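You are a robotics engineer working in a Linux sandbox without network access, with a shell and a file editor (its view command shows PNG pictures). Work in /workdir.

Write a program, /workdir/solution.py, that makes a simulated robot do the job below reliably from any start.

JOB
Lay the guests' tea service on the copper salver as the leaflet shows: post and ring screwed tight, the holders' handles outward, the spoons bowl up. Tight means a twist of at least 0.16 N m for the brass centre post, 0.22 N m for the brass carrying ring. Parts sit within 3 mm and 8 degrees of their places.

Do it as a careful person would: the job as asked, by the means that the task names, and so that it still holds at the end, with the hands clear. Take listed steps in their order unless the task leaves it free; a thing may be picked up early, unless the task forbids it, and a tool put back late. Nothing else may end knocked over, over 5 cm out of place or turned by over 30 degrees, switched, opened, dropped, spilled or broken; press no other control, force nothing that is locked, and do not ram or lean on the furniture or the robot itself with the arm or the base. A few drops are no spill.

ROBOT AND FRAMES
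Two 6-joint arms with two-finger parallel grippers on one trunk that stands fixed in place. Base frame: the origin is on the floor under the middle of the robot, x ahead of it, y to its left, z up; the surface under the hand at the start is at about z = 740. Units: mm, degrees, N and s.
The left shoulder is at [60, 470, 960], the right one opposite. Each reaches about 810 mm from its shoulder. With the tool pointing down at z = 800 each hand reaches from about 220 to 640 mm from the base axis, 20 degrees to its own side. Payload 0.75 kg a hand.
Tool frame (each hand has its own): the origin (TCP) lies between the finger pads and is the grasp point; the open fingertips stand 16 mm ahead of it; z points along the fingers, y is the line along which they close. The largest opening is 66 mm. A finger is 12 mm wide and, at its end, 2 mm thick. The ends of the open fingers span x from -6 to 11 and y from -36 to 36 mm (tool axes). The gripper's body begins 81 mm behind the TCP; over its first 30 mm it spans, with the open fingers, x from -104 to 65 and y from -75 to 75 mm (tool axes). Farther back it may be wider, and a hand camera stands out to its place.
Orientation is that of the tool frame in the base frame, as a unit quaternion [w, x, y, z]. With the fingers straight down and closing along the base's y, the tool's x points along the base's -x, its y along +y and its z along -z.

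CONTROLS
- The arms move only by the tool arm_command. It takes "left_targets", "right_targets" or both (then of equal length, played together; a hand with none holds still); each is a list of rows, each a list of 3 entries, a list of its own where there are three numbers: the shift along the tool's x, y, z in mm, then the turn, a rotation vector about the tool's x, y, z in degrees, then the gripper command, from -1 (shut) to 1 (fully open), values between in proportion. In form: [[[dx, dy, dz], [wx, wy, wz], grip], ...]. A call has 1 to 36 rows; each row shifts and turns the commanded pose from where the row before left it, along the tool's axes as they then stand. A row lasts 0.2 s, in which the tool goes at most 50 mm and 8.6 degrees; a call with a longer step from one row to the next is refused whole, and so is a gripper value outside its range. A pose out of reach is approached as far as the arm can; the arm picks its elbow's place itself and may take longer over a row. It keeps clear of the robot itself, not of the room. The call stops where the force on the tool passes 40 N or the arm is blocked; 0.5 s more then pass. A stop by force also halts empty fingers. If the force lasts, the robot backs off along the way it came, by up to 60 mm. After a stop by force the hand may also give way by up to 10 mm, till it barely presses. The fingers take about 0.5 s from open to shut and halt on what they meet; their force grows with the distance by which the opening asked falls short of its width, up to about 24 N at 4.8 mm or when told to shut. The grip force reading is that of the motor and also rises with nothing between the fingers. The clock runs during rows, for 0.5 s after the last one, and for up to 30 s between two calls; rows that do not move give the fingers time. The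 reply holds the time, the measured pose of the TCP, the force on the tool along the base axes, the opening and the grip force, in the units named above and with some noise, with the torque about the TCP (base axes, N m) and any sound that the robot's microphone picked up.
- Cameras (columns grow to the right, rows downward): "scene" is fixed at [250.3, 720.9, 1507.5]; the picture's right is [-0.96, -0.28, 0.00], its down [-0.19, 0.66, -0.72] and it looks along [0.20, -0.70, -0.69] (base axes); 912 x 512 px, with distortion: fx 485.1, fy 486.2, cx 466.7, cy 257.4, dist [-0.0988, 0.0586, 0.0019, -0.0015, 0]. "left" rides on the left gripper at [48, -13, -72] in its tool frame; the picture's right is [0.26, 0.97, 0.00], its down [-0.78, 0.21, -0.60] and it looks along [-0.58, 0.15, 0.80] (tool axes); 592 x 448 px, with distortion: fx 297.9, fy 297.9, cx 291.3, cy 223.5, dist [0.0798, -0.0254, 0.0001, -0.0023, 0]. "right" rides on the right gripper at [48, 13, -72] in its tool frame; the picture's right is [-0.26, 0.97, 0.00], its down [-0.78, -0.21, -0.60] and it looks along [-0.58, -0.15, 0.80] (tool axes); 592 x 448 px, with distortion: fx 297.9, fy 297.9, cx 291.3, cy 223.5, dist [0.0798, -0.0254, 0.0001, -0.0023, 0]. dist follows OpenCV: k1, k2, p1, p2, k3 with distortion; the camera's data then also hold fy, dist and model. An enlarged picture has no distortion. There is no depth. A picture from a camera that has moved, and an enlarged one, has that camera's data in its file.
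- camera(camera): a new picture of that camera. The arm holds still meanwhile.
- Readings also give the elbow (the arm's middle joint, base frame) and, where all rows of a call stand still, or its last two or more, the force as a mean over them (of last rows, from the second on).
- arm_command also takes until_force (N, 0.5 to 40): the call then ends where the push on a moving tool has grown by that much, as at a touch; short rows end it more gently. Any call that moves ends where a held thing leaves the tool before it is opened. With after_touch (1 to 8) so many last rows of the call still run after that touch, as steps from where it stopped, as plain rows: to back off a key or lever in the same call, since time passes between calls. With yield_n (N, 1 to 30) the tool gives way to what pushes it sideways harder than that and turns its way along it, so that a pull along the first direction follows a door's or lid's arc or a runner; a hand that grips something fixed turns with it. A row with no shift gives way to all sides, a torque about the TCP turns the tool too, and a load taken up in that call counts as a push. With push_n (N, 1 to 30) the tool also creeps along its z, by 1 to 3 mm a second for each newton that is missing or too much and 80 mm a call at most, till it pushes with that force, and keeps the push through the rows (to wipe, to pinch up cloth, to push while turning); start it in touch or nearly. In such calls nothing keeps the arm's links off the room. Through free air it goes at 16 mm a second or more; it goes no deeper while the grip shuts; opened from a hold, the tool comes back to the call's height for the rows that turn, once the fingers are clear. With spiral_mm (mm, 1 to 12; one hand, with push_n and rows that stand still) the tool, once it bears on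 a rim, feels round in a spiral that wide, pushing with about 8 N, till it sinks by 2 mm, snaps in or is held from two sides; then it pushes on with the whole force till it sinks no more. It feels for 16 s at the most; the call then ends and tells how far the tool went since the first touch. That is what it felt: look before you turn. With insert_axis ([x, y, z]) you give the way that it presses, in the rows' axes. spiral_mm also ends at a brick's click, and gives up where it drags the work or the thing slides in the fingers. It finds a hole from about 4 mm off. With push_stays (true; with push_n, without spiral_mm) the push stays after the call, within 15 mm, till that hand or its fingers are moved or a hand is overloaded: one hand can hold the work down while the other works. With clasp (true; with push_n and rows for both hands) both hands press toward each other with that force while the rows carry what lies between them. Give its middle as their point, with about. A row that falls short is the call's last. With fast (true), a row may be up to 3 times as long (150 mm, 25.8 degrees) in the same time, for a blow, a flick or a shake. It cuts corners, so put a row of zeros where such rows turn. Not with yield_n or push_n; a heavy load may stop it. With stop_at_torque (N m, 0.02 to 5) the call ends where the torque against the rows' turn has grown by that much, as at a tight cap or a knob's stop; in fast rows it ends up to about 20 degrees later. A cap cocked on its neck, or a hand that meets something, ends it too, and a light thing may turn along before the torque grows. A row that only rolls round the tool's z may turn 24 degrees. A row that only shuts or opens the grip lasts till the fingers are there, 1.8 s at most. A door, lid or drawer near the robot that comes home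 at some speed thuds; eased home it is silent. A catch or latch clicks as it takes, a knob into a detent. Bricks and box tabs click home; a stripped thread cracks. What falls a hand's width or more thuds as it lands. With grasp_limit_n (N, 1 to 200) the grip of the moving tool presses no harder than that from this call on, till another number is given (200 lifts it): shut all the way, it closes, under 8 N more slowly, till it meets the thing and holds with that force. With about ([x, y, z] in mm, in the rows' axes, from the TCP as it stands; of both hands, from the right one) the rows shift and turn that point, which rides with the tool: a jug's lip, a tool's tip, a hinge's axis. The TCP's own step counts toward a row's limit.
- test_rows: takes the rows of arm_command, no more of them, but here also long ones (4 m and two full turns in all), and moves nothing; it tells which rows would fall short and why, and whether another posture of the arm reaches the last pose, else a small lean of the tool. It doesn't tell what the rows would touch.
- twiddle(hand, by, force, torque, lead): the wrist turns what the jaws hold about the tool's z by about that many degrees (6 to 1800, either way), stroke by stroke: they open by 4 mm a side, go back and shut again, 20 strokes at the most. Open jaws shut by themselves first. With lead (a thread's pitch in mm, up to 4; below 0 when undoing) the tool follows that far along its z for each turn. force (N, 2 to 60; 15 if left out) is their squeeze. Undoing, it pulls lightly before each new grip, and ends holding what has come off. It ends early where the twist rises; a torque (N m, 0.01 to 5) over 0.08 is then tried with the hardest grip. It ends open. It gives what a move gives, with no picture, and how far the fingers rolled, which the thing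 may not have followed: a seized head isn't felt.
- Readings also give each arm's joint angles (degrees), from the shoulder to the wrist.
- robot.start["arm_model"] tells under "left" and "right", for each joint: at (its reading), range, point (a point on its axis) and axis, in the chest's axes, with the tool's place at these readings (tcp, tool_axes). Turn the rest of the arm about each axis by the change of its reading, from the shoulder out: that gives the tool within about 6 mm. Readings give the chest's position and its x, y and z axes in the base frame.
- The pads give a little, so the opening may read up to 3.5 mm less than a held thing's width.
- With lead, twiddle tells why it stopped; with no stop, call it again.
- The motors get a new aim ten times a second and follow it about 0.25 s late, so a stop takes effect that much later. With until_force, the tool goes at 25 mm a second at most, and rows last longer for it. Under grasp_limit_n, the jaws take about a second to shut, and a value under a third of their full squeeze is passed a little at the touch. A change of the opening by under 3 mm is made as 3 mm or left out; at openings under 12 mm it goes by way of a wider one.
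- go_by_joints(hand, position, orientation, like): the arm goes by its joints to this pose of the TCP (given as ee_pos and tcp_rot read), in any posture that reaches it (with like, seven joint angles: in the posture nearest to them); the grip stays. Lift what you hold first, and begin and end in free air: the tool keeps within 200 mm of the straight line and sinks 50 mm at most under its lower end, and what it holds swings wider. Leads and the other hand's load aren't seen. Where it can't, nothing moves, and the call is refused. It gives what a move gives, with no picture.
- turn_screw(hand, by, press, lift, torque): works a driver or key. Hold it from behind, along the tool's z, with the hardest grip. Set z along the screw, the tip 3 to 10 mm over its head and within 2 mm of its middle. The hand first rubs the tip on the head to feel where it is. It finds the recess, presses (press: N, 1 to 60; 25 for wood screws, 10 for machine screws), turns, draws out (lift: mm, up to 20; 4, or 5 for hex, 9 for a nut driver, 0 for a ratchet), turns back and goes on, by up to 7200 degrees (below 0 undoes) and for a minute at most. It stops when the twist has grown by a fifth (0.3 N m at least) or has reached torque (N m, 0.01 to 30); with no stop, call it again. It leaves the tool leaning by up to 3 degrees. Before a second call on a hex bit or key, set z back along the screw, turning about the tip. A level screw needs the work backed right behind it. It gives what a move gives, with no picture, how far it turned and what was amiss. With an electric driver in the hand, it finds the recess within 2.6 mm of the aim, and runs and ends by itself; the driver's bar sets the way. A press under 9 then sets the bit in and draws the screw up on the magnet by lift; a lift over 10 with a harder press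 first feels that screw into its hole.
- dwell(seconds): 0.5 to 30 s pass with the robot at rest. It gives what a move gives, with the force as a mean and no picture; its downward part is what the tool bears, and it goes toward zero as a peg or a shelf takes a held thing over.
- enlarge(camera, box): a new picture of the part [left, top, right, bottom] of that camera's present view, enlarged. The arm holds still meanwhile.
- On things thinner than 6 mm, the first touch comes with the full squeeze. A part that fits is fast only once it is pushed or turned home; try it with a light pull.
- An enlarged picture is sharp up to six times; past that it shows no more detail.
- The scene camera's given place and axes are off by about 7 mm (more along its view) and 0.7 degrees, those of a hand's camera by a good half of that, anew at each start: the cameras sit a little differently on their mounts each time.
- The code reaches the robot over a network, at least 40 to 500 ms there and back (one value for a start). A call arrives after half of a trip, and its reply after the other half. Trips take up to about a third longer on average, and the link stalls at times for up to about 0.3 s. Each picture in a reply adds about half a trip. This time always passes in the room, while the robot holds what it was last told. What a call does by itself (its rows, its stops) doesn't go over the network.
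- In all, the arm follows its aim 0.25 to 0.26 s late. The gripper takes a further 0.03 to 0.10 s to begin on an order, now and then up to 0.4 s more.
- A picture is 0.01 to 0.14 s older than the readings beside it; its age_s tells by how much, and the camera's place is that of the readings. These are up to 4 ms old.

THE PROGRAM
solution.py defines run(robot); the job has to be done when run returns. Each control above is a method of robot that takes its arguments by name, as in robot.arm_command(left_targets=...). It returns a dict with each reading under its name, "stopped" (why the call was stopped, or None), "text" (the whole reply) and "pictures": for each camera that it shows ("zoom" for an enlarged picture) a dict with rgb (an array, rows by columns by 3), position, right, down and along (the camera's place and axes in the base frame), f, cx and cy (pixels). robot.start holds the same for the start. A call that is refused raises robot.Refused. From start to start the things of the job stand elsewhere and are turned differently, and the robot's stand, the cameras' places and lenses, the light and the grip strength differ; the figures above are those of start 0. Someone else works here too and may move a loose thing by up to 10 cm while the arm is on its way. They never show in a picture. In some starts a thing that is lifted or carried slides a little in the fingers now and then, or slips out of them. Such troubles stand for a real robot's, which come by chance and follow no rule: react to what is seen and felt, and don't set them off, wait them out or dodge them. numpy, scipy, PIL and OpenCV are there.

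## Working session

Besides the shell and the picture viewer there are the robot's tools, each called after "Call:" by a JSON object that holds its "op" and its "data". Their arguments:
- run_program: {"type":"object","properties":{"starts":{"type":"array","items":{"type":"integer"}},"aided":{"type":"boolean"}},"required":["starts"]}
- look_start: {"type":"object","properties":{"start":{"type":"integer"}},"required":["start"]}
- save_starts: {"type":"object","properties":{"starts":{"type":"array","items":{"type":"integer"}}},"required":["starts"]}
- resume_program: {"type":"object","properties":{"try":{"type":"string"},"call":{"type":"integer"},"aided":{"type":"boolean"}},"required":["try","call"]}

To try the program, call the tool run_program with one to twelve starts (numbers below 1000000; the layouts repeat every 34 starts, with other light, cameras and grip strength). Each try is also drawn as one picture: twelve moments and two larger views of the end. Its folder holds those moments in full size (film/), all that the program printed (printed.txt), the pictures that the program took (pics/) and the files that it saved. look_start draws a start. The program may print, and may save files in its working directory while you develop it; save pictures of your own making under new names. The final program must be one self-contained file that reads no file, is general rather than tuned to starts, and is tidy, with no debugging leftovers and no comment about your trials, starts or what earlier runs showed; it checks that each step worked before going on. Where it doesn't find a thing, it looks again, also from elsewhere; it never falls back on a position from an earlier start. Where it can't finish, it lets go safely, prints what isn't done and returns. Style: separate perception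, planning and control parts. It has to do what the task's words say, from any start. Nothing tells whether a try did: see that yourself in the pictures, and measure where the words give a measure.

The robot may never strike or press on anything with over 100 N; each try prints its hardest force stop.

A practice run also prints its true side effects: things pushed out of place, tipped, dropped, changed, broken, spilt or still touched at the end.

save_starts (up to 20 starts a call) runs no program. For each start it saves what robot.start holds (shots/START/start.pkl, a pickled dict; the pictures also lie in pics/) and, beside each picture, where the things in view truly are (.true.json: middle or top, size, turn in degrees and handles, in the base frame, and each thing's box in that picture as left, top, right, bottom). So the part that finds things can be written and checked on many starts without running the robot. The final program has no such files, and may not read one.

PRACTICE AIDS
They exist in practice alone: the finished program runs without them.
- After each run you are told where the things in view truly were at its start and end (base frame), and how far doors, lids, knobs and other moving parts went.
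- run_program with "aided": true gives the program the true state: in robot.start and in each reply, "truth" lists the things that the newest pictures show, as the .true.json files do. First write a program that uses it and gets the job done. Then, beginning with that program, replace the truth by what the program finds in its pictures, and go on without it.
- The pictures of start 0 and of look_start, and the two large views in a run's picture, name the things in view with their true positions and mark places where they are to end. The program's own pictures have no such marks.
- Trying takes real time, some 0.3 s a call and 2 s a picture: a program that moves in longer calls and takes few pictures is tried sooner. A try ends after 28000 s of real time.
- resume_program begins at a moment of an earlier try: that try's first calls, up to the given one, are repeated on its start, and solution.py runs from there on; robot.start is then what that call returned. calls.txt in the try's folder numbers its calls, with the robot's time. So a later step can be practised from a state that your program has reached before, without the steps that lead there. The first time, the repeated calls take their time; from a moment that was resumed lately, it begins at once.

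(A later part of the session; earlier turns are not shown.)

```bash
cd /workdir; sed -n 290,530p src/d_planning.py; cat dev/harness.py; cat dev/rp.py; cat dev/lg.sh; cat dev/ed.py
```

```text
def stopovers(world, thing, lean=0):
    """Free places where the thing may be set down with that lean, to be taken anew."""
    kind = thing.kind
    if lean:
        spots = free_spots(world, thing, kind.shape.radius)[:4]
        return [Place(pose, 0.0, (0.0,) if kind.period else ANY_SPIN)
                for pose in stood(kind, rest_turns(kind, lean)[::5], spots, spots[:, 2]).reshape(-1, 4, 4)]
    if kind is SPOON:
        return [Place(pose, DEPTHS[kind], ANY_SPIN) for pose in world.empty_sockets()]
    return [Place(shift(*spot), 0.0, circle(12) if kind.period else ANY_SPIN)
            for spot in free_spots(world, thing, norm(kind.hull[:, :2]).max())]


def last_resorts(world, thing, pose):
    """The place that a held thing came from, and free places where it may be left with the lean that it has at the pose."""
    spots, turns = free_spots(world, thing, thing.kind.shape.radius), turn(Z, circle(8)) @ shift(*-pose[:3, 3]) @ pose
    return [origin_of(world, thing)] + [Place(pose) for pose in stood(thing.kind, turns, spots, spots[:, 2]).reshape(-1, 4, 4)]


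class Transfer:
    """A plan to take a thing with one hand and put it down; `via` is the place, if that isn't yet its own."""

    def __init__(self, cost, thing=None, hand=None, via=None, grasp_costs=None, tipping=False):
        self.cost, self.thing, self.hand, self.via, self.grasp_costs = cost, thing, hand, via, grasp_costs
        self.tipping, self.grasp = tipping, None

    def misgivings(self):
        """The costs that a failure with the chosen grasp adds to all grasps, most to those like it."""
        if self.grasp is None:
            return 1.0
        steps = to_step(inverse(self.grasp.pose) @ grasps_of(self.thing.kind).pose)
        return 0.3 + 1.2 * np.exp(-norm(steps[:, :3]) / 15 - norm(steps[:, 3:]) / (25 * DEG))


def plan_transfer(world, things, place, penalties, close):
    """The best way to bring one of the things to the place, or at least nearer to it; None if there is none.

    `penalties` maps a thing and a hand to the cost of each grasp that earlier failures add; `close` is as for Clutter.
    """
    kind = things[0].kind
    grasps, clutters = grasps_of(kind), {thing: Clutter(world, thing, close=close) for thing in things}
    taking = {(thing, hand): origin_of(world, thing).costs(clutters[thing], hand, grasps).min(0) + grasps.cost
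              + penalties.get((thing, hand), 0) for thing in things for hand in SIDE}
    ease = {thing: min(taking[thing, hand].min() for hand in SIDE) for thing in things}
    things = sorted((thing for thing in things if np.isfinite(ease[thing])), key=ease.get)
    if not things:
        return None
    if kind is SPOON:
        # A spoon in a tube bars the way to the stands behind it, so the awkward ones go first.
        things = [max(things, key=ease.get)]
    clutter = clutters[things[0]] if len(things) == 1 else Clutter(world, close=close)
    leaving = {hand: place.costs(clutter, hand, grasps).min(0) for hand in SIDE}
    tipping = place.foot and min((costs + grasps.cost).min() for costs in leaving.values()) > 2.5
    if tipping:
        place.allow_tipping()
        leaving = {hand: place.costs(clutter, hand, grasps).min(0) for hand in SIDE}
    best = min((Transfer((taking[thing, hand] + leaving[hand]).min(), thing, hand, None, leaving[hand], tipping)
                for thing in things for hand in SIDE), key=lambda plan: plan.cost)
    for thing in things:
        if ease[thing] + RELAY_COST > best.cost or thing.place is not None:
            break
        for via in stopovers(world, thing):
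            there = {hand: via.costs(clutters[thing], hand, grasps) for hand in SIDE}
            if not kind.period:
                there = {hand: costs.min(0, keepdims=True) for hand, costs in there.items()}
            onward = np.min([(there[hand] + leaving[hand] + grasps.cost).min(1) for hand in SIDE], 0)
            for hand in SIDE:
                totals = (there[hand] + taking[thing, hand]).min(1) + onward + RELAY_COST
                if totals.min() < best.cost:
                    spin = totals.argmin()
                    stop = Place(via.poses[spin], via.depth) if kind.period else via
                    best = Transfer(totals.min(), thing, hand, stop, there[hand][spin])
            if best.cost < 2 * RELAY_COST:
                return best
    if np.isfinite(best.cost):
        return best
    return plan_righting(world, things, taking, clutters) if things[0].place is None else None


def plan_righting(world, things, taking, clutters):
    """A transfer that leaves one of the things upright, or else lying so that it can be set upright; or None."""
    best, grasps = Transfer(np.inf), grasps_of(things[0].kind)
    from_the_top = np.where(tilt_of(grasps.pose) > 117 * DEG, grasps.cost, np.inf)
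    for thing in things:
        for lean in (lean for lean in thing.kind.rests if lean * DEG < tilt_of(thing.pose) + 10 * DEG and lean < 110):
            for via in stopovers(world, thing, lean):
                if norm(via.pose[:2, 3] - thing.pose[:2, 3]) < 30 and not lean or best.cost < lean / 10:
                    continue
                there = {hand: via.costs(clutters[thing], hand, grasps).min(0) for hand in SIDE}
                onward = min((costs + from_the_top).min() for costs in there.values()) + lean / 10
                best = min([best] + [Transfer((there[hand] + taking[thing, hand]).min() + onward, thing, hand, via, there[hand])
                                     for hand in SIDE], key=lambda plan: plan.cost)
    return best if np.isfinite(best.cost) else None


def plan_grip(world, plan, penalty, near=None):
    """The grasp for a transfer and the tool's pose for it, if need be near a given one; None if there is none."""
    origin, grasps = origin_of(world, plan.thing), grasps_of(plan.thing.kind)
    costs = origin.costs(Clutter(world, plan.thing), plan.hand, grasps) + grasps.cost + plan.grasp_costs + penalty
    tools = origin.poses[:, None] @ grasps.pose
    if near is not None:
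        costs += 4 * norm(to_step(inverse(near) @ tools)[..., 3:]) + 0.02 * norm(tools[..., :3, 3] - near[:3, 3])
    spin, index = np.unravel_index(costs.argmin(), costs.shape)
    return (index, tools[spin, index]) if np.isfinite(costs.min()) else None


def plan_release(clutter, hand, grasp, places, near=None):
    """The first of the places that a held thing can be put in, and its pose there; None if there is none."""
    for place in places:
        costs = place.costs(clutter, hand, grasp[None])[:, 0]
        if near is not None:
            costs += 4 * norm(to_step(inverse(near) @ place.poses @ grasp.pose)[..., 3:])
        if np.isfinite(costs.min()):
            return place, place.poses[costs.argmin()]
    return None


def rising(hand, joints, lift):
    """The joint angles along a straight lift; the tool leans where the arm would be too short."""
    start = tool_pose(hand, joints)
    span = np.linspace(max(norm(wrist_of(start) - SHOULDER[hand]), EASY_SPAN), EASY_SPAN, 12)
    tools = within_reach(hand, shift(*np.linspace(np.zeros(3), lift, 12).T) @ start, span=span)[0]
    way = np.unwrap(np.vstack([joints, joints_for(hand, tools)[1:]]), axis=0)
    way = way[:np.argmax(np.r_[np.isnan(way).any(1), True])]
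    return np.clip(way, np.minimum(JOINT_LOW, joints), np.maximum(JOINT_HIGH, joints))


def plan_route(clutter, hand, start, goal, opening, load=np.zeros((0, 3)), lowest=CARRY_HEIGHT):
    """Legs of joint angles from start to goal: up, across and down, as low as is free; None if no height is."""
    def kept(leg):
        return np.minimum(*clutter.room(hand, leg, opening, load))

    def way_up(joints, height):
        tool = tool_pose(hand, joints)
        rise = max(0, height - carry(tool, np.vstack([[0, opening / 2, FINGERTIP], [0, -opening / 2, FINGERTIP], load]))[:, 2].min())
        drifts = np.zeros(2), 0.3 * unit(tool[:2, 3] - clutter.axis[:2]), -0.6 * tool[:2, 2]
        ways = [rising(hand, joints, rise * np.r_[drift, 1]) for drift in drifts]
        way, margins = max(((way, kept(way)) for way in ways), key=lambda option: (option[1].min(), option[1].mean()))
        return way if margins.min() >= min(margins[0], 4) else None

    for height in np.arange(lowest, 1130, 22):
        up, down = way_up(start, height), way_up(goal, height)
        if up is not None and down is not None:
            across = np.linspace(up[-1], down[-1], int(np.abs(down[-1] - up[-1]).max() / (1.5 * DEG)) + 3)
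            if kept(across).min() == len(clutter.MARGINS):
                return [up, across, down[::-1]]
    return None


SIGHT_SPAN, SIGHT_CELLS = np.array([0.88, 0.66]), 41        # the tangents of half the cameras' angles of view


@functools.cache
def sight_of(hand):
    """Which directions of a hand's camera the open fingers leave free."""
    rays = np.column_stack(grid(*(np.linspace(-span, span, SIGHT_CELLS) for span in SIGHT_SPAN), [1]))
    hidden = fingers_hide(carry(CAMERA_MOUNT[hand], 300 * rays), CAMERA_MOUNT[hand][:3, 3], FULL_OPENING, 5)
    return np.pad(~hidden.reshape(SIGHT_CELLS, SIGHT_CELLS)[1:-1, 1:-1], 1)


def coverage(hand, cameras, spots):
    """How well, from 0 to 1, a camera at each of the poses shows what stands at each of the spots."""
    shown = 1
    for height in (0, 45):
        ahead = carry(inverse(cameras), spots + height * UP)
        slant = ahead[..., :2] / np.maximum(ahead[..., 2:], 1) / SIGHT_SPAN
        index = np.round((np.clip(slant, -1, 1) + 1) * (SIGHT_CELLS - 1) / 2).astype(int)
        shown = shown * sight_of(hand)[index[..., 0], index[..., 1]]
    distance = norm(spots - cameras[..., None, :3, 3])
    steepness = (cameras[..., None, 2, 3] - spots[:, 2]) / distance
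    return shown * np.clip((450 - distance) / 170, 0, 1) * np.clip((steepness - 0.45) / 0.25, 0, 1)


def viewpoints(clutter, hand, targets, slants, distances):
    """Random poses of a hand's camera from which it looks at the targets, with their postures; only those that are free."""
    azimuth, spin, slant, distance = RANDOM.uniform(*np.array([(0, 2 * np.pi), (0, 2 * np.pi), slants, distances]).T,
                                                    (len(targets), 4)).T
    cameras = (shift(*targets.T) @ turn(Z, azimuth) @ turn(Y, np.pi + slant) @ turn(Z, spin) @ shift(z=-distance)
               @ turn(X, -20 * DEG))
    postures = joints_for(hand, cameras @ inverse(CAMERA_MOUNT[hand]))
    live = np.flatnonzero(strain(postures) < 0.5)[:600]
    live = live[np.minimum(*clutter.room(hand, postures[live], FULL_OPENING)) == len(clutter.MARGINS)]
    return cameras[live], postures[live]


def plan_look(clutter, hand, joints, spots, needs, earlier):
    """The posture whose picture does most for the spots' needs, and its gain.

    It keeps away from the places of the earlier views' cameras.
    """
    targets = spots[RANDOM.choice(len(spots), 5000, p=needs / needs.sum())]
    cameras, postures = viewpoints(clutter, hand, targets, (0, 0.8), (220, 340))
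    if not len(cameras):
        return None, 0.0
    gains = coverage(hand, cameras, spots) @ needs
    merits = gains * (1 - 0.05 * np.abs(postures - joints).max(1))
    for view in earlier:
        merits *= np.clip(norm(cameras[:, :3, 3] - view.camera[:3, 3]) / 120, 0.3, 1)
    return postures[merits.argmax()], gains[merits.argmax()]


def plan_watch(world, clutter, hand, joints, pose):
    """The posture from which a hand's camera best shows the flat of a spoon's handle at a pose; None if there is none."""
    handle = carry(pose, np.linspace(0, 50, 8)[:, None] * UP)
    cameras, postures = viewpoints(clutter, hand, np.tile(handle[0], (10000, 1)), (0.6, 1.05), (260, 460))
    rays = cameras[:, :3, 3] - handle[0]
    merits = np.abs(rays @ pose[:3, 1]) / norm(rays) ** 2 * (1 - 0.1 * np.abs(postures - joints).max(1))
    tried = np.argsort(-merits)[::4]
    for i in tried:
        merits[i] *= 1.1 - np.any([shape.hides(carry(inverse(at), handle), carry(inverse(at), cameras[i, :3, 3]))
                                   for shape, at in world.bodies()], 0).mean()
    return postures[tried[merits[tried].argmax()]] if len(tried) else None


PULL, PULL_OPENING = 38.0, 40.0
EASY_DISTANCE = 556.0       # from a shoulder to where its hand works upright over the post


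def plan_pull(world):
    """How to slide the salver nearer by one of its tubes: the hand, the tool's pose and the shift; None if needless."""
    salver = world.calibration.salver()
    hand, other = sorted(SIDE, key=lambda hand: norm((salver[:3, 3] - SHOULDER[hand])[:2]))
    if norm((salver[:3, 3] - SHOULDER[hand])[:2]) < EASY_DISTANCE or norm((salver - world.calibration.mat())[:2, 3]) > 11:
        return None
    pulls = carry(turn(Z, circle(36)), [PULL, 0, 0])
    ends = (salver[:3, 3] + pulls)[:, :2]
    room = cKDTree(np.vstack([carry(thing.pose, thing.kind.hull)[:, :2] for thing in world.things])).query(ends)[0]
    pull = pulls[np.argmin(norm(ends - SHOULDER[hand][:2]) + 0.35 * norm(ends - SHOULDER[other][:2])
                           + 10 * np.maximum(SALVER_RADIUS + 12 - room, 0))]
    tube = max(salver @ TUBES, key=lambda tube: tube[:3, 3] @ pull)
    tools = tube @ turn(Z, circle(12)) @ turn(Y, np.pi) @ shift(-3, 0, -29)
    joints = joints_for(hand, tools)
    tools, joints = tools[np.isfinite(strain(joints))], joints[np.isfinite(strain(joints))]
    costs = strain(joints) + Clutter(world).cost(hand, joints, np.full(len(joints), PULL_OPENING))
    return (hand, tools[costs.argmin()], pull) if np.isfinite(costs).any() else None
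# ---------------------------------------------------------------- dev harness
import sys, pickle, time, io, traceback, os
np.set_printoptions(suppress=True, linewidth=220, precision=2)
class _P(pickle.Pickler):
    def persistent_id(s, o):
        if isinstance(o, Kind): return 'kind:' + o.name
        if isinstance(o, Tap): return 'robot'
class _U(pickle.Unpickler):
    def persistent_load(s, i): return s.robot if i == 'robot' else {k.name: k for k in KINDS}[i[5:]]
    def find_class(s, m, n): return globals()[n] if n in ('Job','World','Arm','Thing','Calibration','View','Grasp','Place','Transfer') else super().find_class(m, n)
def dump(o, f):
    for c in (Job, World, Arm, Thing, Calibration, View, Grasp, Place, Transfer):
        c.__module__ = 'devmod'; setattr(sys.modules.setdefault('devmod', type(sys)('devmod')), c.__name__, c)
    with open(f, 'wb') as h: _P(h).dump(o)
def load(f, robot=None):
    u = _U(open(f, 'rb')); u.robot = robot; return u.load()
class Tap:
    def __init__(s, robot): s.robot, s.start, s.Refused, s.n, s.last, s.t, s.verbose = robot, robot.start, robot.Refused, 0, robot.start, 0, False
    def __getattr__(s, name):
        def call(**k):
            s.n += 1
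            r = getattr(s.robot, name)(**k)
            if 'time_s' in r: s.last, s.t = r, r['time_s']
            if r.get('pictures'): s.pic = list(r['pictures'].values())[0]
            if r.get('stopped') or 'sound' in r or 'heard' in r.get('text', '') or s.verbose: log('  !', name, r.get('stopped'), [l for l in r['text'].split('\n') if not l.startswith(('left', 'right', 'chest', 'time'))])
            return r
        return call
TAP = None
def log(*a): print(f'[{TAP.n} {TAP.t:.0f}s {time.process_time():.0f}c]' if TAP else '', *a, flush=True)
def pstr(p): return f'{p[:3,3].round(1)} t{tilt_of(p)/DEG:.1f} y{yaw_of(p)/DEG:.0f}'
def sstr(p): return to_step(p) / [1, 1, 1, DEG, DEG, DEG]
def wrap_fn(owner, name, after=None, before=None):
    f = getattr(owner, name) if owner else globals()[name]
    def g(*a, **k):
        if before: before(*a, **k)
        r = f(*a, **k)
        if after: after(r, *a, **k)
        return r
    setattr(owner, name, g) if owner else globals().__setitem__(name, g)
def overlay(view, rgb, items, k=1.5):
    im = cv2.resize(np.ascontiguousarray(rgb[..., ::-1]), None, fx=k, fy=k, interpolation=cv2.INTER_CUBIC); b = inverse(view.camera)
    for shape, pose, col in items:
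        s = view.visible_edges(shape, b @ pose, [(a, b @ c) for a, c, _ in items if c is not pose], 6 / k)
        for p in view.project(carry(b @ pose, s[:, :3])): cv2.circle(im, tuple((((p + .5) * k - .5) * 16).astype(int).tolist()), 11, col, -1, cv2.LINE_AA, 4)
    return im
def world_items(w): return [(SALVER, w.calibration.salver(), (255, 0, 255)), (MAT, w.calibration.mat(), (255, 0, 255))] + [(t.kind.shape, t.pose, (0, 255, 0)) for t in w.things]
def checkpoint(job, extra=None):
    v, job.world.views = job.world.views, []
    dump((job, extra), f'state_{TAP.n}.pkl'); job.world.views = v; log('checkpoint', TAP.n)
def trace():
    def pic(v, arm):
        v.call = TAP.n; cv2.imwrite(f'look_{TAP.n}.png', TAP.pic['rgb'][..., ::-1])
    wrap_fn(Arm, 'picture', pic)
    def loc(r, w, v, held=None):
        log(' locate', v.hand, r, 'mat', w.calibration.state[32:] / [1, 1, DEG, 1, 1, DEG], 'trim', sstr(inverse(tool_pose(v.hand, v.joints + w.calibration.joint_errors(v.hand, v.joints))) @ v.tool), 'tool', v.tool[:3, 3].round())
    def loc0(w, v, held=None):
        dump((w.calibration, w.things, held, v.hand, v.joints, v.opening, v.focal, v.centre, v.beside), f'look_{v.call}.pkl')
    wrap_fn(World, 'locate', loc, loc0)
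    wrap_fn(None, 'refine', lambda r, w, vs, kind, pose, *a, **k: log('  refine', kind.name, pstr(r[0]), 'moved', (r[0][:3, 3] - pose[:3, 3]).round(1), 'sup', round(support(r[1]), 2), r[1].round().tolist()))
    last = {}
    wrap_fn(None, 'fit_thing', lambda r, *a, **k: last.update(m=r[1], p=r[0]))
    wrap_fn(None, 'fit_held', lambda r, w, v, kind, ih: log('  held', kind.name, *(('change', sstr(r @ inverse(ih)).round(1), 'foot', r[:3, 3].round(1), 'dfoot', (r - ih)[:3, 3].round(1), pstr(v[0].tool @ r)) if r is not None else ('NOT SEEN',)), 'sup', round(support(last['m']), 2), last['m'].round().tolist(), 'gap', v[0].opening))
    wrap_fn(None, 'fit_seated', lambda r, w, vs, kind, pose, *a, **k: log('  seated', kind.name, pstr(r[0]), 'moved', (r[0][:3, 3] - pose[:3, 3]).round(1), 'sup', round(support(r[1]), 2), r[1].round().tolist()))
    wrap_fn(None, 'vanished', lambda r, *a: r and log('  VANISHED', [(t.kind.name, pstr(t.pose)) for t in r]))
    wrap_fn(None, 'recognise', lambda r, w, lo, hi, a: log('RECOGNISE', lo, hi, a, len(w.views), 'views; missing', [k.name for k in w.missing()], *([f'\n    T {t.kind.name} {t.middle.round()} t{tilt_of(t.pose)/DEG:.0f} {t.place}' for t in w.things if not hasattr(t, 'told') and not setattr(t, 'told', 1)])))
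    def po(r, w, t, *a):
        l = min(inverse(w.calibration.salver() @ LAYOUT[t.kind]) @ t.pose, key=lambda p: norm(p[:3, 3])); h = t.kind.height / 2 * UP
        log('PLACE', t.kind.name, r, 'off', (carry(l, h) - h).round(1), f'tilt {tilt_of(l)/DEG:.1f} yaw {yaw_of(l)/DEG:.0f}')
    wrap_fn(World, 'place_of', po)
    wrap_fn(Job, 'fill', None, lambda job, kind, name: (checkpoint(job), log('FILL', kind.name, name)))
    wrap_fn(Setback, '__init__', lambda r, s, m: log('SETBACK', m))
    def sl(r, arm, tool, speed=STEADY, point=TCP, *a, **k):
        log('   slide', speed, 'err', carry(arm.tool, point) - carry(tool, point), sstr(inverse(tool) @ arm.tool)[3:], 'F', arm.readings['wrist_force'])
    wrap_fn(Arm, 'slide', sl)
    n0 = [0]
    wrap_fn(Arm, 'settle', lambda r, arm, tool, point=TCP, *a, **k: log('   settle', TAP.n - n0[0], 'err', carry(arm.tool, point) - carry(tool, point)), lambda *a, **k: n0.__setitem__(0, TAP.n))
    wrap_fn(Arm, 'dip', lambda r, arm, tool, point, b: log('   dip err', carry(arm.tool, point) - carry(tool, point), 'F', arm.readings['wrist_force']))
    wrap_fn(Arm, 'twist', lambda r, arm, ax, ang, p: log('   twist', round(ang / DEG), p, r, 'roll', round(arm.reading[5] / DEG), arm.tool[:3, 3], 'F', arm.readings['wrist_force'], arm.gap))
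    wrap_fn(Job, 'close_on', lambda r, job, t, tool: t.kind in TIGHT and log('  runout', job.grasp.runout.round(1), job.grasp.pose[:3, 3]))
    wrap_fn(Job, 'inspect', None, lambda job: (checkpoint(job), log('FILL inspect')))
    wrap_fn(None, 'plan_pull', lambda r, w: log('plan pull', r and (r[0], r[1][:3, 3], r[2])))
    wrap_fn(None, 'plan_watch', lambda r, w, c, h, j, p: log('plan watch', r is not None and (tool_pose(h, r) @ CAMERA_MOUNT[h])[:3, 3] - p[:3, 3], p[:3, 1]))
    wrap_fn(Job, 'beside_socket', lambda r, job, p: job.held.kind is SPOON and log('  LOWER beside', r, (carry(job.arm.tool @ job.in_hand, p.depth * UP) - p.pose[:3, 3])[:2]))
    wrap_fn(Job, 'lower', lambda r, *a: log('  LOWER short', round(r, 1)))
    wrap_fn(Arm, 'set_opening', lambda r, arm, o, *a, **k: log('   grip', o, 'gap', arm.gap, arm.readings['grasp_force']))
    wrap_fn(None, 'plan_transfer', lambda r, *a: log('plan', r and (r.thing.kind.name, pstr(r.thing.pose), r.hand, round(r.cost, 1), r.via and r.via.pose[:3, 3])))
    wrap_fn(None, 'plan_grip', lambda r, w, p, *a: log(' grip', r and (r[0], 'w', grasps_of(p.thing.kind)[r[0]].width, r[1][:3, 3], r[1][:3, 2])))
    wrap_fn(None, 'plan_release', lambda r, c, h, g, *a: log(' release', r and (r[0].name, pstr(r[1]), (r[1] @ g.pose)[:3, 2])))
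def trace_follow():
    st={}
    def b(arm,way,*a,**k): st['q']=arm.joints; st['r']=arm.reading; st['t']=TAP.t
    def a(r,arm,way,speed,*a,**k):
        g=np.atleast_2d(way)[-1]; log('      f',round(speed),'want',(g-st['q'])/DEG,'err',(arm.joints-g)/DEG)
    wrap_fn(Arm,'follow',a,b)
true_run = run
def resume(robot, path):
    job, _ = load(path, robot); job.watching = getattr(job, 'watching', False)
    job.lay(); job.finish(); log('DUE', [(k.name, n) for k, n in job.due()])
def main(robot): true_run(robot)
def run(robot):
    global TAP
    sys.stdout = open('out.txt', 'w'); TAP = Tap(robot); trace()
    try: main(TAP)
    except Exception: traceback.print_exc(file=sys.stdout)
    log('end')
# replay helpers: from rp import *
import sys,os,glob
exec(open('/workdir/dev/core.py').read()); exec(open('/workdir/dev/harness.py').read())
sys.path.insert(0,'/workdir'); from montage import montage
def rundir(r):
    if isinstance(r,str) and '_' in r: return '/workdir/runs/'+r
    return glob.glob(f'/workdir/runs/{int(r):03d}_*')[0]
def look(r,n,locate=True):
    d=rundir(r); cal,things,held,hand,joints,opening,f,c,*bs=load(f'{d}/look_{n}.pkl')
    rgb=cv2.imread(f'{d}/look_{n}.png')[...,::-1]; v=View(hand,dict(rgb=rgb,f=f,cx=c[0],cy=c[1]),joints,opening); v.rgb=rgb; v.call=n; v.beside=bs[0] if bs else None
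    w=World(); w.calibration,w.things=cal,things
    if locate: v.ok=w.locate(v,held)
    return w,v,held
def looks(r): return sorted(int(f.split('_')[-1][:-4]) for f in glob.glob(rundir(r)+'/look_*.pkl'))
def crop(im,v,p,half,k):
    u=(v.project(carry(inverse(v.camera),p))*k).astype(int); x0=int(np.clip(u[0]-half,0,max(0,im.shape[1]-2*half))); y0=int(np.clip(u[1]-half,0,max(0,im.shape[0]-2*half))); return im[y0:y0+2*half,x0:x0+2*half]
def survey(r,lo,hi):
    vs=[]
    for n in looks(r):
        if lo<=n<=hi:
            w,v,held=look(r,n); vs.append((v,w.calibration.mat()))
    for v,m in vs: v.camera=w.calibration.mat()@inverse(m)@v.camera
    w.views=[v for v,m in vs]; return w
#!/bin/bash
# lg.sh RUN [brief|mid|all] [from] [to]
f=/workdir/runs/$1/out.txt; m=${2:-brief}
case $m in
brief) p='FILL|PLACE|SETBACK|RECOG|    T |VANISH|NOT SEEN|  ! |Trace|Error|  File|DUE|Not done|laid|Giving|end$|LOWER';;
mid) p='FILL|PLACE|SETBACK|RECOG|    T |VANISH|  ! |Trace|Error|  File|DUE|Not done|laid|Giving|end$|LOWER|plan|held|seated|refine|grip|release|False';;
all) p='.';;
esac
awk -v a=${3:-0} -v b=${4:-99999} '{ if (match($0,/^\[[0-9]+ /)) n=substr($0,2,RLENGTH-2)+0; if (n>=a && n<=b) print }' $f | grep -E "$p" | sed -e 's/np.float64//g; s/np.int64//g; s/array//g; s/  */ /g; s/ [0-9]*c\]/]/' | cut -c1-${W:-170}

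def sub(path, old, new):
    path = '/workdir/src/' + {p[0]: p for p in __import__('os').listdir('/workdir/src')}[path] if len(path) == 1 else path
    s = open(path).read()
    assert s.count(old) == 1, (path, old, s.count(old))
    open(path, 'w').write(s.replace(old, new))
def block(path, start, end, new):
    """replace from the start marker up to (not including) the end marker"""
    path = '/workdir/src/' + {p[0]: p for p in __import__('os').listdir('/workdir/src')}[path] if len(path) == 1 else path
    s = open(path).read()
    assert s.count(start) == 1, (path, start, s.count(start))
    a = s.index(start); b = s.index(end, a + len(start)) if end else len(s)
    open(path, 'w').write(s[:a] + new + s[b:])
```

```bash
cd /workdir; W=190 dev/lg.sh 032_start43 all 950 1090 | cut -c1-190 | head -90
```

```text
[950 1496s] locate right True mat [487.99 114.05 -0.85 -25.89 12.82 3.26] trim [ 0.11 -0.07 0.41 -0.07 0.02 0.06] tool [622. -70. 898.]
[950 1496s] held spoon NOT SEEN sup 0.39 [[10.0, 21.0]] gap 3.9
[950 1496s] release (None, '[398.7 58.3 756. ] t0.0 y17', ([ 0.55, 0.18, -0.81]))
[954 1513s] plan watch [ 69.68 312.49 233.22] [-0.3 0.95 0. ]
[956 1517s] locate left True mat [488. 114.03 -0.85 -25.9 12.81 3.26] trim [-0.09 0.24 -0.2 0. 0.02 0.08] tool [ 475. 295. 1002.]
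[957 1517s] locate right True mat [488.01 114.03 -0.85 -25.9 12.8 3.26] trim [-0.23 -0.14 1.02 -0.05 0.06 -0.02] tool [392. 57. 904.]
[957 1517s] held spoon change [-1.3 -1.1 -0.7 3.3 -1.9 -1.6] foot [-55.1 -4.8 78.2] dfoot [-4. -4.2 -2.5] [391.7 61.3 808.3] t2.6 y21 sup 0.72 [[7.0, 14.0], [30.0, 33.0]] gap 3.7
[957 1517s] release (None, '[398.7 58.3 756. ] t0.0 y17', ([ 0.59, 0.13, -0.79]))
[958 1519s] slide 70.0 err [-0.12 -0.48 3.2 ] [-0.13 0.16 0.02] F [-3.3, -6.3, -1.1]
[959 1519s] locate left True mat [488.02 114.02 -0.85 -25.91 12.79 3.26] trim [-0.24 0.24 -0.35 -0.02 -0. 0.1 ] tool [ 475. 295. 1003.]
[960 1519s] locate right True mat [488.03 114.03 -0.85 -25.9 12.79 3.26] trim [-0.69 0.03 1.01 -0.05 0. 0.01] tool [395. 55. 907.]
[960 1519s] held spoon change [ 0.7 -0.6 0.6 -0.2 -1.3 -1.5] foot [-56.3 -3.6 77.5] dfoot [-1.2 1.2 -0.7] [397.2 55.9 810.7] t1.7 y18 sup 0.74 [[6.0, 12.0], [33.0, 36.0]] gap 3.7
[960 1519s] release (None, '[398.7 58.3 756. ] t0.0 y17', ([ 0.61, 0.14, -0.78]))
[964 1526s] settle 3 err [0.91 1.42 7.13]
[965 1528s] dip err [ 0.07 -0.32 -0.86] F [-1.2, -1.7, 2.1]
[966 1529s] slide 22.0 err [ 0.24 -0.19 0.77] [-0.3 0.14 0.01] F [-2.8, -4.7, 0.3]
[967 1530s] slide 22.0 err [-0.28 0.42 0.37] [-0.71 -0.3 -0.31] F [-2.8, -8.8, 1.1]
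[968 1531s] slide 22.0 err [-0.84 1.52 1.01] [ 0.5 -0.48 -0.92] F [1.9, 5.0, -0.3]
[969 1533s] slide 22.0 err [-0.63 1.6 1.03] [-0.03 -1. 1.45] F [-2.3, -4.5, 0.8]
[970 1534s] slide 22.0 err [-0.2 2.2 2.21] [-0.47 0.2 -0.94] F [-1.4, -3.0, 2.8]
[970 1534s] LOWER short -0.3
[971 1534s] locate left True mat [488.05 114.02 -0.85 -25.92 12.77 3.26] trim [-0.59 0.21 -0.85 -0.09 -0.06 0.16] tool [ 476. 295. 1003.]
[972 1534s] locate right True mat [488.05 114.02 -0.85 -25.91 12.77 3.27] trim [-0.25 0.27 0.67 -0.06 0.08 -0.08] tool [394. 59. 852.]
[972 1534s] held spoon change [-0.3 -0.3 -1. -2.2 2.1 2.4] foot [-53.6 -3.2 78.6] dfoot [2.7 0.4 1.1] [401.7 60.6 757.1] t2.7 y15 sup 0.74 [[14.0, 19.0], [18.0, 20.0]] gap 3.9
[972 1534s] LOWER beside False [1.1 2.76]
[974 1537s] grip 31.8 gap 31.8 0.1
[975 1538s] slide 70.0 err [-0.02 0.8 -1.13] [-0.06 0.13 -0.39] F [1.1, 3.7, -0.9]
[976 1539s] grip 40 gap 39.8 0.0
[977 1539s] locate right True mat [488.05 114.02 -0.85 -25.9 12.76 3.27] trim [-0.42 0.19 0.92 -0.12 0.07 -0.06] tool [369. 54. 882.]
[978 1539s] locate left True mat [488.07 114.01 -0.85 -25.91 12.75 3.27] trim [-0.63 0.17 -0.96 -0.1 -0.06 0.17] tool [ 476. 295. 1003.]
[978 1539s] seated spoon [399.7 57. 755.9] t7.2 y8 moved [-1.8 -3. -1.2] sup 0.58 [[59.0, 96.0], [14.0, 27.0]]
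[978 1539s] PLACE spoon 2 off [-3.7 4.2 -0.5] tilt 7.2 yaw 50
[978 1539s] checkpoint 978
[978 1539s] FILL spoon 1
[978 1539s] plan ('spoon', '[399.7 57. 755.9] t7.2 y8', 'left', (3.4), None)
[981 1553s] grip ((54), 'w', (4.8), ([396.01, 63.5 , 849.49]), ([ 0.21, 0.35, -0.91]))
[984 1561s] locate left True mat [488.06 114.02 -0.85 -25.89 12.69 3.27] trim [-0.07 0.34 0.77 -0.03 0.12 -0.03] tool [388. 48. 887.]
[984 1561s] seated spoon [398.1 56.1 756. ] t2.1 y42 moved [-1.6 -0.9 0.1] sup 0.49 [[45.0, 88.0]]
[984 1561s] grip ((52), 'w', (4.8), ([395.33, 55.51, 850.7 ]), ([ 0.19, 0.25, -0.95]))
[985 1564s] slide 70.0 err [-0.58 -0.93 -0.53] [ 0.18 -0.05 -0.03] F [2.5, -3.9, -0.4]
[986 1565s] slide 70.0 err [-0.63 -1.46 1.86] [ 0. -0.22 0.02] F [3.3, -5.3, 1.8]
[987 1565s] locate left True mat [488.05 113.99 -0.85 -25.89 12.67 3.28] trim [ 0.23 0.04 0.79 -0.19 0.04 -0.07] tool [390. 49. 873.]
[987 1565s] seated spoon [397.8 56.7 756.1] t7.0 y49 moved [-0.3 0.7 0.1] sup 0.54 [[43.0, 75.0]]
[988 1567s] settle 1 err [-0.48 0.44 -0.39]
[989 1570s] slide 22.0 err [0.42 0.37 1.23] [-0.06 -0.05 -0.01] F [1.3, -0.4, -1.1]
[992 1573s] settle 3 err [0.29 0.73 0.43]
[993 1574s] grip 0 gap 1.2 32.5
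[994 1576s] slide 70.0 err [ 0.62 0.29 -1.4 ] [0.11 0.15 0.23] F [1.8, -1.0, -2.1]
[995 1577s] slide 70.0 err [ 0.4 0.43 -2. ] [ 0.03 0.2 -0.3 ] F [6.5, -8.1, 0.7]
[996 1578s] slide 70.0 err [0.25 1. 0.61] [-0.11 0.21 -0.01] F [3.6, -5.5, -0.1]
[997 1580s] slide 70.0 err [-0.16 1.12 -0.57] [0.06 0.31 0.21] F [1.3, -1.7, -0.1]
[997 1580s] SETBACK the spoon isn't between the fingers
Setback: the spoon isn't between the fingers.
[998 1581s] slide 70.0 err [ 0.11 -0.15 2.49] [-0.02 0.13 0.06] F [1.1, -1.4, 0.4]
[999 1582s] ! arm_command None ['heard: thud']
[999 1582s] grip 40 gap 40.0 0.1
[1001 1586s] locate left True mat [488.05 114.02 -0.85 -25.9 12.66 3.28] trim [ 0.7 -0.45 0.59 0.03 0.08 0.04] tool [407. 50. 938.]
[1003 1590s] locate left True mat [488.04 114.04 -0.85 -25.92 12.63 3.28] trim [ 0.63 0.41 0.68 -0.03 0. 0.06] tool [386. 124. 932.]
[1005 1593s] locate left True mat [488.05 114.03 -0.85 -25.92 12.64 3.28] trim [ 0.31 0.91 0.49 -0.06 0.01 -0.03] tool [347. 207. 906.]
[1008 1604s] locate right True mat [488.05 114.03 -0.85 -25.93 12.63 3.28] trim [ 0.37 -0.29 0.07 -0.03 0.07 0.04] tool [425. -45. 901.]
[1008 1604s] seated spoon [392. 190.4 755.9] t0.5 y23 moved [-1.1 -0.2 -0.1] sup 0.4 [[0.0, 0.0], [37.0, 72.0], [25.0, 77.0], [0.0, 0.0]]
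[1008 1604s] seated spoon [397.3 57.2 755.8] t2.9 y39 moved [-1.4 -0.6 -0.2] sup 0.43 [[40.0, 74.0], [26.0, 60.0], [0.0, 6.0], [20.0, 56.0]]
[1008 1604s] seated spoon [530.7 62.9 756.3] t7.7 y48 moved [-0.9 -0.6 0.3] sup 0.34 [[5.0, 17.0], [6.0, 29.0], [0.0, 0.0], [22.0, 48.0]]
[1008 1604s] seated spoon [630.6 -23.1 752. ] t0.3 y2 moved [-0. -0. 0.] sup 0.13 [[0.0, 0.0], [1.0, 6.0], [0.0, 0.0], [0.0, 0.0]]
[1008 1604s] seated spoon [630.1 -65. 752. ] t3.3 y135 moved [0.1 0.1 0. ] sup 0.17 [[0.0, 0.0], [0.0, 4.0], [2.0, 9.0], [0.0, 0.0]]
[1008 1604s] refine spoon [388.9 54.4 759.6] t92.0 y7 moved [-7.5 3.7 5.2] sup 0.71 [[50.0, 64.0], [0.0, 0.0], [31.0, 46.0]]
[1008 1604s] refine spoon [404.8 79.4 758.3] t90.0 y164 moved [-2.7 0.1 -0. ] sup 0.39 [[19.0, 50.0], [17.0, 47.0], [19.0, 40.0]]
[1008 1604s] refine spoon [442.3 54.7 758.4] t90.0 y-179 moved [0.3 1. 0. ] sup 0.31 [[18.0, 64.0], [22.0, 65.0], [18.0, 53.0]]
[1008 1604s] RECOGNISE [-165.97 -128.86] [-5.97 31.14] True 4 views; missing [] 
 T spoon [395. 3. 758.] t92 None
[1008 1604s] checkpoint 1008
[1008 1604s] FILL spoon 1
[1008 1604s] plan ('spoon', '[388.9 54.4 759.6] t92.0 y7', 'right', (13.9), ([398.71, 57.82, 756. ]))
[1008 1604s] grip ((283), 'w', (19.), ([399.58, -40.7 , 770.85]), ([-0.06, 0.73, -0.68]))
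[1011 1616s] locate right True mat [488.07 114.05 -0.84 -27.23 13.53 2.49] trim [-0.04 -0.26 -0.14 0.19 0.07 -0.07] tool [402. -70. 800.]
[1011 1616s] refine spoon [390.2 49.3 775.3] t101.0 y4 moved [ 1.3 -5.1 15.8] sup 0.7 [[81.0, 112.0]]
[1011 1616s] grip ((284), 'w', (19.), ([397.43, -45.51, 772.08]), ([ 0.01, 0.78, -0.63]))
[1012 1622s] slide 70.0 err [ 0.91 0.18 -0.01] [ 0.06 0.01 -0.28] F [1.9, 1.2, 0.0]
[1013 1623s] slide 70.0 err [-1.27 -1.11 -1.23] [-0.17 0.21 0.26] F [-0.7, -2.4, -1.0]
[1014 1623s] locate right True mat [488.08 114.05 -0.84 -27.39 13.58 2.54] trim [ 0.12 0.14 -0.02 0.11 0.1 -0.05] tool [396. -58. 779.]
[1014 1623s] refine spoon [388.7 49.3 775.7] t101.7 y4 moved [-1.6 0.1 0.4] sup 0.83 [[108.0, 125.0]]
[1015 1625s] settle 1 err [ 0.68 -0.36 0.74]
[1016 1626s] slide 22.0 err [1.15 0.45 1.34] [ 0.25 -0. 0.01] F [1.1, 1.4, -1.6]
[1017 1628s] settle 1 err [0.56 0.19 0.61]
[1018 1629s] grip 0 gap 3.7 33.5
[1020 1630s] grip 35.0 gap 34.6 0.0
[1020 1630s] SETBACK the fingers didn't close on the spoon
Setback: the fingers didn't close on the spoon.
[1021 1632s] slide 70.0 err [-0.11 1.37 -0.52] [ 0.08 -0.05 -0.31] F [1.9, 1.8, -0.8]
[1022 1633s] grip 40 gap 39.7 0.0
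```

```bash
cd /workdir; for s in 40 41 42 43 44 45; do echo == $s; dev/lg.sh 032_start$s brief | grep -E "SETBACK|  ! " | head -30; done
```

```text
== 40
[428 1020s] SETBACK there is no ring to be had
[428 1020s] SETBACK there is no ring to be had
[428 1020s] SETBACK there is no ring to be had
[432 1063s] SETBACK there is no ring to be had
[459 1147s] SETBACK the ring isn't where it was
[470 1183s] SETBACK the ring isn't where it was
[849 1854s] SETBACK the glass doesn't sit in its place
[888 1933s] SETBACK the glass doesn't sit in its place
[1028 2194s] SETBACK the right arm was stopped: stopped in row 5 (right hand): the held thing left the tool; the commanded pose is now the measured one
[1209 2569s] SETBACK the salver isn't where it was
== 41
[225 408s] SETBACK the left arm was stopped: stopped in row 6 (left hand): the held thing left the tool; the commanded pose is now the measured one
[885 1717s] SETBACK the spoon doesn't come up
[945 1839s] SETBACK the spoon doesn't come up
[964 1873s] SETBACK the spoon doesn't come up
[991 1925s] SETBACK the right arm finds no free way
== 42
[567 837s] SETBACK the holder isn't where it was
[931 1475s] SETBACK the spoon doesn't come up
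[937 1480s] SETBACK the spoon isn't where it was
[965 1562s] SETBACK the spoon isn't where it was
[986 1603s] SETBACK the spoon doesn't come up
[1112 1824s] SETBACK the spoon isn't where it was
[1128 1859s] SETBACK the spoon isn't where it was
== 43
[496 713s] SETBACK the holder doesn't sit in its place
[856 1335s] SETBACK the spoon doesn't come up
[921 1449s] SETBACK the spoon doesn't come up
[997 1580s] SETBACK the spoon isn't between the fingers
[1020 1630s] SETBACK the fingers didn't close on the spoon
[1037 1660s] SETBACK the fingers didn't close on the spoon
[1043 1676s] SETBACK the spoon isn't where it was
[1062 1719s] SETBACK the fingers didn't close on the spoon
[1084 1756s] SETBACK the fingers didn't close on the spoon
[1169 1913s] SETBACK the spoon isn't where it was
[1198 1972s] SETBACK the left arm finds no free way
[1220 2002s] SETBACK there is no spoon to be had
[1220 2002s] SETBACK there is no spoon to be had
[1220 2002s] SETBACK there is no spoon to be had
[1220 2002s] SETBACK there is no spoon to be had
[1220 2002s] SETBACK there is no spoon to be had
[1220 2002s] SETBACK there is no spoon to be had
[1220 2002s] SETBACK there is no spoon to be had
[1220 2002s] SETBACK there is no spoon to be had
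== 44
[253 459s] SETBACK the salver isn't where it was
[792 1292s] SETBACK the right arm was stopped: stopped in row 11 (right hand): the held thing left the tool; the commanded pose is now the measured one
[1103 1849s] SETBACK the spoon doesn't come up
== 45
[19 37s] SETBACK the salver isn't where it was
```

```bash
cd /workdir; cat dev/t47.py; cat dev/t48.py | head -40; grep -h "grip 0 gap" runs/032_*/out.txt | awk '{print $7}' | sort -n | uniq -c | head -30 | tr '\n' ';'
```

```text
from rp import *
import pickle
def spoon_shape(p):
    w0,w1,z1,w2,z2,t,zc,b,a,yr,d=p
    ang=np.linspace(0,np.pi/2,6)
    prof=[(a*np.sin(x),-d*np.cos(x)) for x in ang]
    prof+=[(r*0.93,h*0.85) for r,h in prof[::-1]]
    bowl=Piece(prof,shift(0,yr,zc)@turn(X,-np.pi/2)@np.diag([1,b/a,1,1]),crease=50*DEG)
    stem=[(w0,0),(w1,z1),(w2,z2)]
    lines=[line((sx*r0,sy*t,z0),(sx*r1,sy*t,z1_),((sx,0,0),(0,sy,0)),False) for (r0,z0),(r1,z1_) in zip(stem,stem[1:]) for sx in (1,-1) for sy in (1,-1)]
    lines+=[line((-w0+.5,sy*t,0),(w0-.5,sy*t,0),(-UP,(0,sy,0)),False) for sy in (1,-1)]
    return Shape([bowl],lines)
class K: pass
if __name__=='__main__':
    data=[]
    for run in ['032_start41','032_start42','032_start43','032_start44']:
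        for n in looks(run):
            cal,things,held,hand,joints,opening,f,c,*bs=load(f'{rundir(run)}/look_{n}.pkl')
            v=K(); v.hand=hand; v.joints=joints; cam=cal.camera(v,np.r_[cal.state,np.zeros(6)]); idx=[]
            for t in things:
                if t.kind is SPOON:
                    e=carry(inverse(t.pose),cam[:3,3])-[0,0,70]; p=carry(inverse(cam)@t.pose,np.array([[0,0,35.],[0,0,105]]))
                    if (np.abs(p[:,0]/p[:,2])<.9).all() and (np.abs(p[:,1]/p[:,2])<.7).all() and (p[:,2]>0).all() and norm(e)<175 and abs(e[2])/norm(e)<.85 and n>800: idx.append(things.index(t))
            if idx:
                w,v,h=look(run,n)
                if v.ok:
                    for i in idx:
                        th=w.things[i]; pose,m=(fit_seated if tilt_of(th.pose)<1 else refine)(w,[v],SPOON,th.pose,th)
                        if support(m)>.45 and m[0,1]>50: data.append((run,n,i,pose,support(m)))
    print(len(data)); pickle.dump(data,open('spoons.pkl','wb'))
from t47 import *
data=pickle.load(open('spoons.pkl','rb')); rng=np.random.default_rng(0)
ly=[d for d in data if tilt_of(d[3])>1]; up=[d for d in data if tilt_of(d[3])<1]; data=ly+[up[i] for i in rng.choice(len(up),min(len(up),36),replace=False)]
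items=[]
for run,n,i,pose,s in data:
    w,v,h=look(run,n); items.append([w,v,w.things[i],pose])
p=np.array([3.8,3.9,48,2.0,75,1.2,89.6,15.4,9.4,2.3,4.6]); k=K()
def one(it,pose,search=0):
    w,v,th,_=it
    if tilt_of(pose)>1: return fit_thing(w,[v],k,pose,(2,2,.7,2*DEG,2*DEG,3*DEG),th,search)
    return fit_thing(w,[v],k,pose,(0.7,0.7,0.3,2*DEG,2*DEG,6*DEG),th,search,shift(*carry(pose,20*UP)))
def refit(p):
    k.shape=spoon_shape(p); S=[]
    for it in items:
        r=max((one(it,it[3]@turn(Z,a),300) for a in (0,np.pi)),key=lambda r:support(r[1])); it[3]=r[0]; S.append(support(r[1]))
    print(np.round(S,2),np.mean(S),flush=True)
def score(p):
    sh=spoon_shape(p); tot=[]
    for w,v,th,pose in items:
        seen=inverse(v.camera)@pose; s=v.visible_edges(sh,seen,w.occluders(v,th),1.5)
        for _ in range(2):
            d,c,rate=v.misfit(s,seen,1.5); wt=c/(1+(d/1.2)**2)**2
            st=np.linalg.solve(rate.T@(rate*wt[:,None])/3+np.diag(np.array([1,1,.3,1*DEG,1*DEG,3*DEG])**-2.),rate.T@(wt*d)/3); seen=seen@to_pose(st)
        d,c,_=v.misfit(s,seen,1.2); tot.append(np.mean(c*np.exp(-.5*(d/.8)**2)))
    return np.mean(tot)
print(np.mean([d[4] for d in data]))
steps=np.array([.3,.25,4,.25,1,.2,.4,.4,.25,.3,.4])
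for it in range(4):
    refit(p); best=score(p)
    for j in range(len(p)):
        for sg in (1,-1):
            moved=False
            while True:
                q=p.copy(); q[j]+=sg*steps[j]; s=score(q)
                if s>best: p,best,moved=q,s,True
                else: break
            if moved: break
    print(p,best,flush=True); steps*=.75
refit(p)
      3 0.0;      1 1.2;      1 2.8;      1 3.0;      2 3.1;      3 3.2;      1 3.6;      3 3.7;      4 3.8;     11 3.9;      7 4.0;      1 4.1;     19 6.0;      9 6.1;     10 6.2;      9 6.3;      2 11.4;      1 11.5;     14 11.6;     11 11.7;      1 11.9;      1 14.8;      1 15.0;      1 16.2;      1 16.3;      2 16.5;      1 16.9;      1 17.2;      4 26.8;     10 26.9;
```

```bash
cd /workdir; for s in 40 41 42 43 44; do echo == $s; dev/lg.sh 032_start$s all | grep -E "grip 0 gap [0-6]\.[0-9] |FILL spoon|SETBACK|thud|PLACE spoon" | awk '/FILL spoon/{f=1} f' | grep -v "to be had" | cut -c1-90 | sed -e 's/ [0-9]*s\]/]/' | tr '\n' ' ' | cut -c1-1800; echo; done
```

```text
== 40

== 41
[868] FILL spoon 0 [884] grip 0 gap 4.0 22.7 [885] SETBACK the spoon doesn't come up [891] PLACE spoon None off [ 3.3 -98.2 -4.3] tilt 7.8 yaw 75 [891] FILL spoon 0 [899] grip 0 gap 4.0 23.2 [925] PLACE spoon 0 off [ 1.3 -1.4 -0.2] tilt 1.9 yaw -70 [925] FILL spoon 1 [944] grip 0 gap 4.0 22.9 [945] SETBACK the spoon doesn't come up [951] PLACE spoon None off [ -26.2 -129.3 -4.1] tilt 4.7 yaw 79 [951] FILL spoon 1 [963] grip 0 gap 4.0 22.9 [964] SETBACK the spoon doesn't come up [970] PLACE spoon None off [ -26.7 -126.7 -4.6] tilt 8.0 yaw 78 [970] FILL spoon 1 [983] grip 0 gap 4.0 22.6 [991] SETBACK the right arm finds no free way [1018] PLACE spoon 1 off [-1.5 2.4 -0.8] tilt 3.7 yaw -131 [1018] FILL spoon 3 [1033] grip 0 gap 4.0 23.4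 [1064] PLACE spoon 3 off [-1.4 1.7 -0.3] tilt 2.6 yaw 43 [1064] FILL spoon 2 [1083] grip 0 gap 3.6 22.5 [1118] PLACE spoon 2 off [-3.4 0.6 -0.2] tilt 2.4 yaw 69 [1138] PLACE spoon 0 off [ 1.2 0.8 -0.6] tilt 2.7 yaw -75 [1138] PLACE spoon 1 off [-1.8 2.5 -0.6] tilt 3.3 yaw -137 [1138] PLACE spoon 3 off [-0.4 1.7 -0.5] tilt 2.8 yaw 42 [1138] PLACE spoon 2 off [-3.6 0.4 -0.4] tilt 4.0 yaw 72 

== 42
[857] FILL spoon 0 [875] grip 0 gap 3.2 33.3 [916] PLACE spoon 0 off [-1. -0.7 -0.5] tilt 1.1 yaw -47 [916] FILL spoon 1 [930] grip 0 gap 3.8 32.8 [931] SETBACK the spoon doesn't come up [937] SETBACK the spoon isn't where it was [959] PLACE spoon None off [ -27.5 -126.3 -4.3] tilt 7.2 yaw 60 [959] FILL spoon 1 [965] SETBACK the spoon isn't where it was [976] PLACE spoon 3 off [-6.4 1.3 -0.8] tilt 8.3 yaw 110 [976] FILL spoon 1 [985] grip 0 gap 3.8 32.8 [986] SETBACK the spoon doesn't come up [992] PLACE spoon None off [ -54.2 -155.6 -4.6] tilt 8.4 yaw 28 [992] FILL spoon 1 [1010] grip 0 gap 3.8 33.4 [1048] PLACE spoon 2 off [-0.4 -1.5 -0.1] tilt 1.0 yaw 122 [1048] FILL spoon 1 [1059] grip 0 gap 4.0 33.2 [1104] PLACE spoon 1 off [-0.7 0. -0.3] tilt 1.3 yaw -145 [1104] FILL spoon 2 [1112] SETBACK the spoon isn't where it was [1122] PLACE spoon None off [ -28. -126.4 -4.9] tilt 10.7 yaw 34 [1122] FILL spoon 2 [1128] SETBACK the spoon isn't where it was [1153] PLACE spoon None off [ -82.6 -187. -5. ] tilt 5.9 yaw 48 [1153] FILL spoon 2 [1161] grip 0 gap 3.8 33.0 [1194] PLACE spoon 2 off [ 0.7 -0.7 -0.3] tilt 1.2 yaw 65 [1216] PLACE spoon 0 off [-1.4 -0.7 0.1] tilt 0.6 yaw -60 [1216] PLACE spoon 1 off [ 0.2 -0.6 0.8] tilt 1.0 yaw -141 [1216] PLACE spoon 2 off [-0.2 0.4 0.1] tilt 1.4 yaw 64 [1270] PLACE spoon 0 off [-1.7 -1.1 -0.5] tilt 1.0 yaw -61 [1270] PLACE spoon 1 off [ 0.4 -0.1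 0. ] tilt 1.3 yaw -141 [1270] PLACE spoon 2 off [ 0.1 0.1 -0.7] tilt 1.1 yaw 64 

== 43
[844] FILL spoon 0 [855] grip 0 gap 3.9 32.9 [856] SETBACK the spoon doesn't come up [862] PLACE spoon None off [ -0.6 -130.9 -4.1] tilt 4.5 yaw 89 [862] FILL spoon 0 [873] grip 0 gap 3.9 32.9 [902] PLACE spoon 0 off [ 2. 0.9 -0.2] tilt 3.4 yaw -64 [902] FILL spoon 1 [920] grip 0 gap 3.7 33.1 [921] SETBACK the spoon doesn't come up [927] PLACE spoon None off [ -31.3 -155. -4.6] tilt 7.9 yaw 23 [927] FILL spoon 1 [945] grip 0 gap 3.9 32.9 [978] PLACE spoon 2 off [-3.7 4.2 -0.5] tilt 7.2 yaw 50 [978] FILL spoon 1 [993] grip 0 gap 1.2 32.5 [997] SETBACK the spoon isn't between the fingers [999] ! arm_command None ['heard: thud'] [1008] FILL spoon 1 [1018] grip 0 gap 3.7 33.5 [1020] SETBACK the fingers didn't close on the spoon [1022] FILL spoon 1 [1035] grip 0 gap 0.0 26.0 [1037] SETBACK the fingers didn't close on the spoon [1039] FILL spoon 1 [1043] SETBACK the spoon isn't where it was [1050] FILL spoon 1 [1060] grip 0 gap 0.0 25.1 [1062] SETBACK the fingers didn't close on the spoon [1064] FILL spoon 1 [1082] grip 0 gap 0.0 24.5 [1084] SETBACK the fingers didn't close on the spoon [1086] FILL spoon 1 [1097] grip 0 gap 3.9 33.0 [1122] PLACE spoon 2 off [-0. -0.8 -0.6] tilt 2.2 yaw 71 [1122] FILL spoon 1 [1134] grip 0 gap 3.9 33.3 [1164] PLACE spoon 1 off [-0.8 1.6 -0.1] tilt 1.9 yaw 25 [1164] FILL spoon 3 [1169] SETBACK the spoon isn't where it was [1176] PLACE spoon None off [ -98.2 -215.5 -4.4] tilt 5.9 yaw 39 [1176] FILL spoon 3 [1189] grip 0 gap 3.9 33.0 [1198] SETBACK the left arm finds no free way [1220] PLACE spoon 2 off [-4.3 1.4 -0.5] tilt 4.9 yaw 73 [1220] FILL spoon 3 [1220] FILL spoon 3 [1220] FILL spoon 3 [1220] FILL spoon 3 [1220] FILL spoon 3 [1220] FILL spoon 3 [1220]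 FILL spoon 3 [1220] FILL spoon 3 

== 44
[867] FILL spoon 0 [878] grip 0 gap 3.9 24.8 [904] PLACE spoon 2 off [-2.7 2. -0.3] tilt 4.1 yaw 49 [904] FILL spoon 0 [923] grip 0 gap 3.7 25.2 [957] PLACE spoon 0 off [-0.7 0.8 0.2] tilt 1.6 yaw 116 [957] FILL spoon 1 [970] grip 0 gap 3.9 25.5 [999] PLACE spoon 2 off [0.6 3.3 0. ] tilt 3.7 yaw 78 [999] FILL spoon 1 [1018] grip 0 gap 3.9 24.8 [1050] PLACE spoon 1 off [-1.4 0.4 0.2] tilt 2.3 yaw 67 [1050] FILL spoon 3 [1061] grip 0 gap 3.9 24.9 [1088] PLACE spoon 3 off [ 2.2 -3.1 -0.2] tilt 3.4 yaw 51 [1088] FILL spoon 2 [1102] grip 0 gap 3.9 25.0 [1103] SETBACK the spoon doesn't come up [1109] PLACE spoon None off [-102.8 -212.3 -4.5] tilt 8.9 yaw 41 [1109] FILL spoon 2 [1119] grip 0 gap 4.1 25.0 [1145] PLACE spoon 2 off [-3.1 1. -0.1] tilt 4.1 yaw 63 [1165] PLACE spoon 0 off [-1.1 0.2 -0.1] tilt 2.0 yaw 113 [1165] PLACE spoon 1 off [-1.6 1.4 -0.6] tilt 0.9 yaw 51 [1165] PLACE spoon 3 off [ 1.8 -1.7 -0.3] tilt 2.0 yaw 45 [1165] PLACE spoon 2 off [-3.1 1.3 0.3] tilt 4.4 yaw 66 
```

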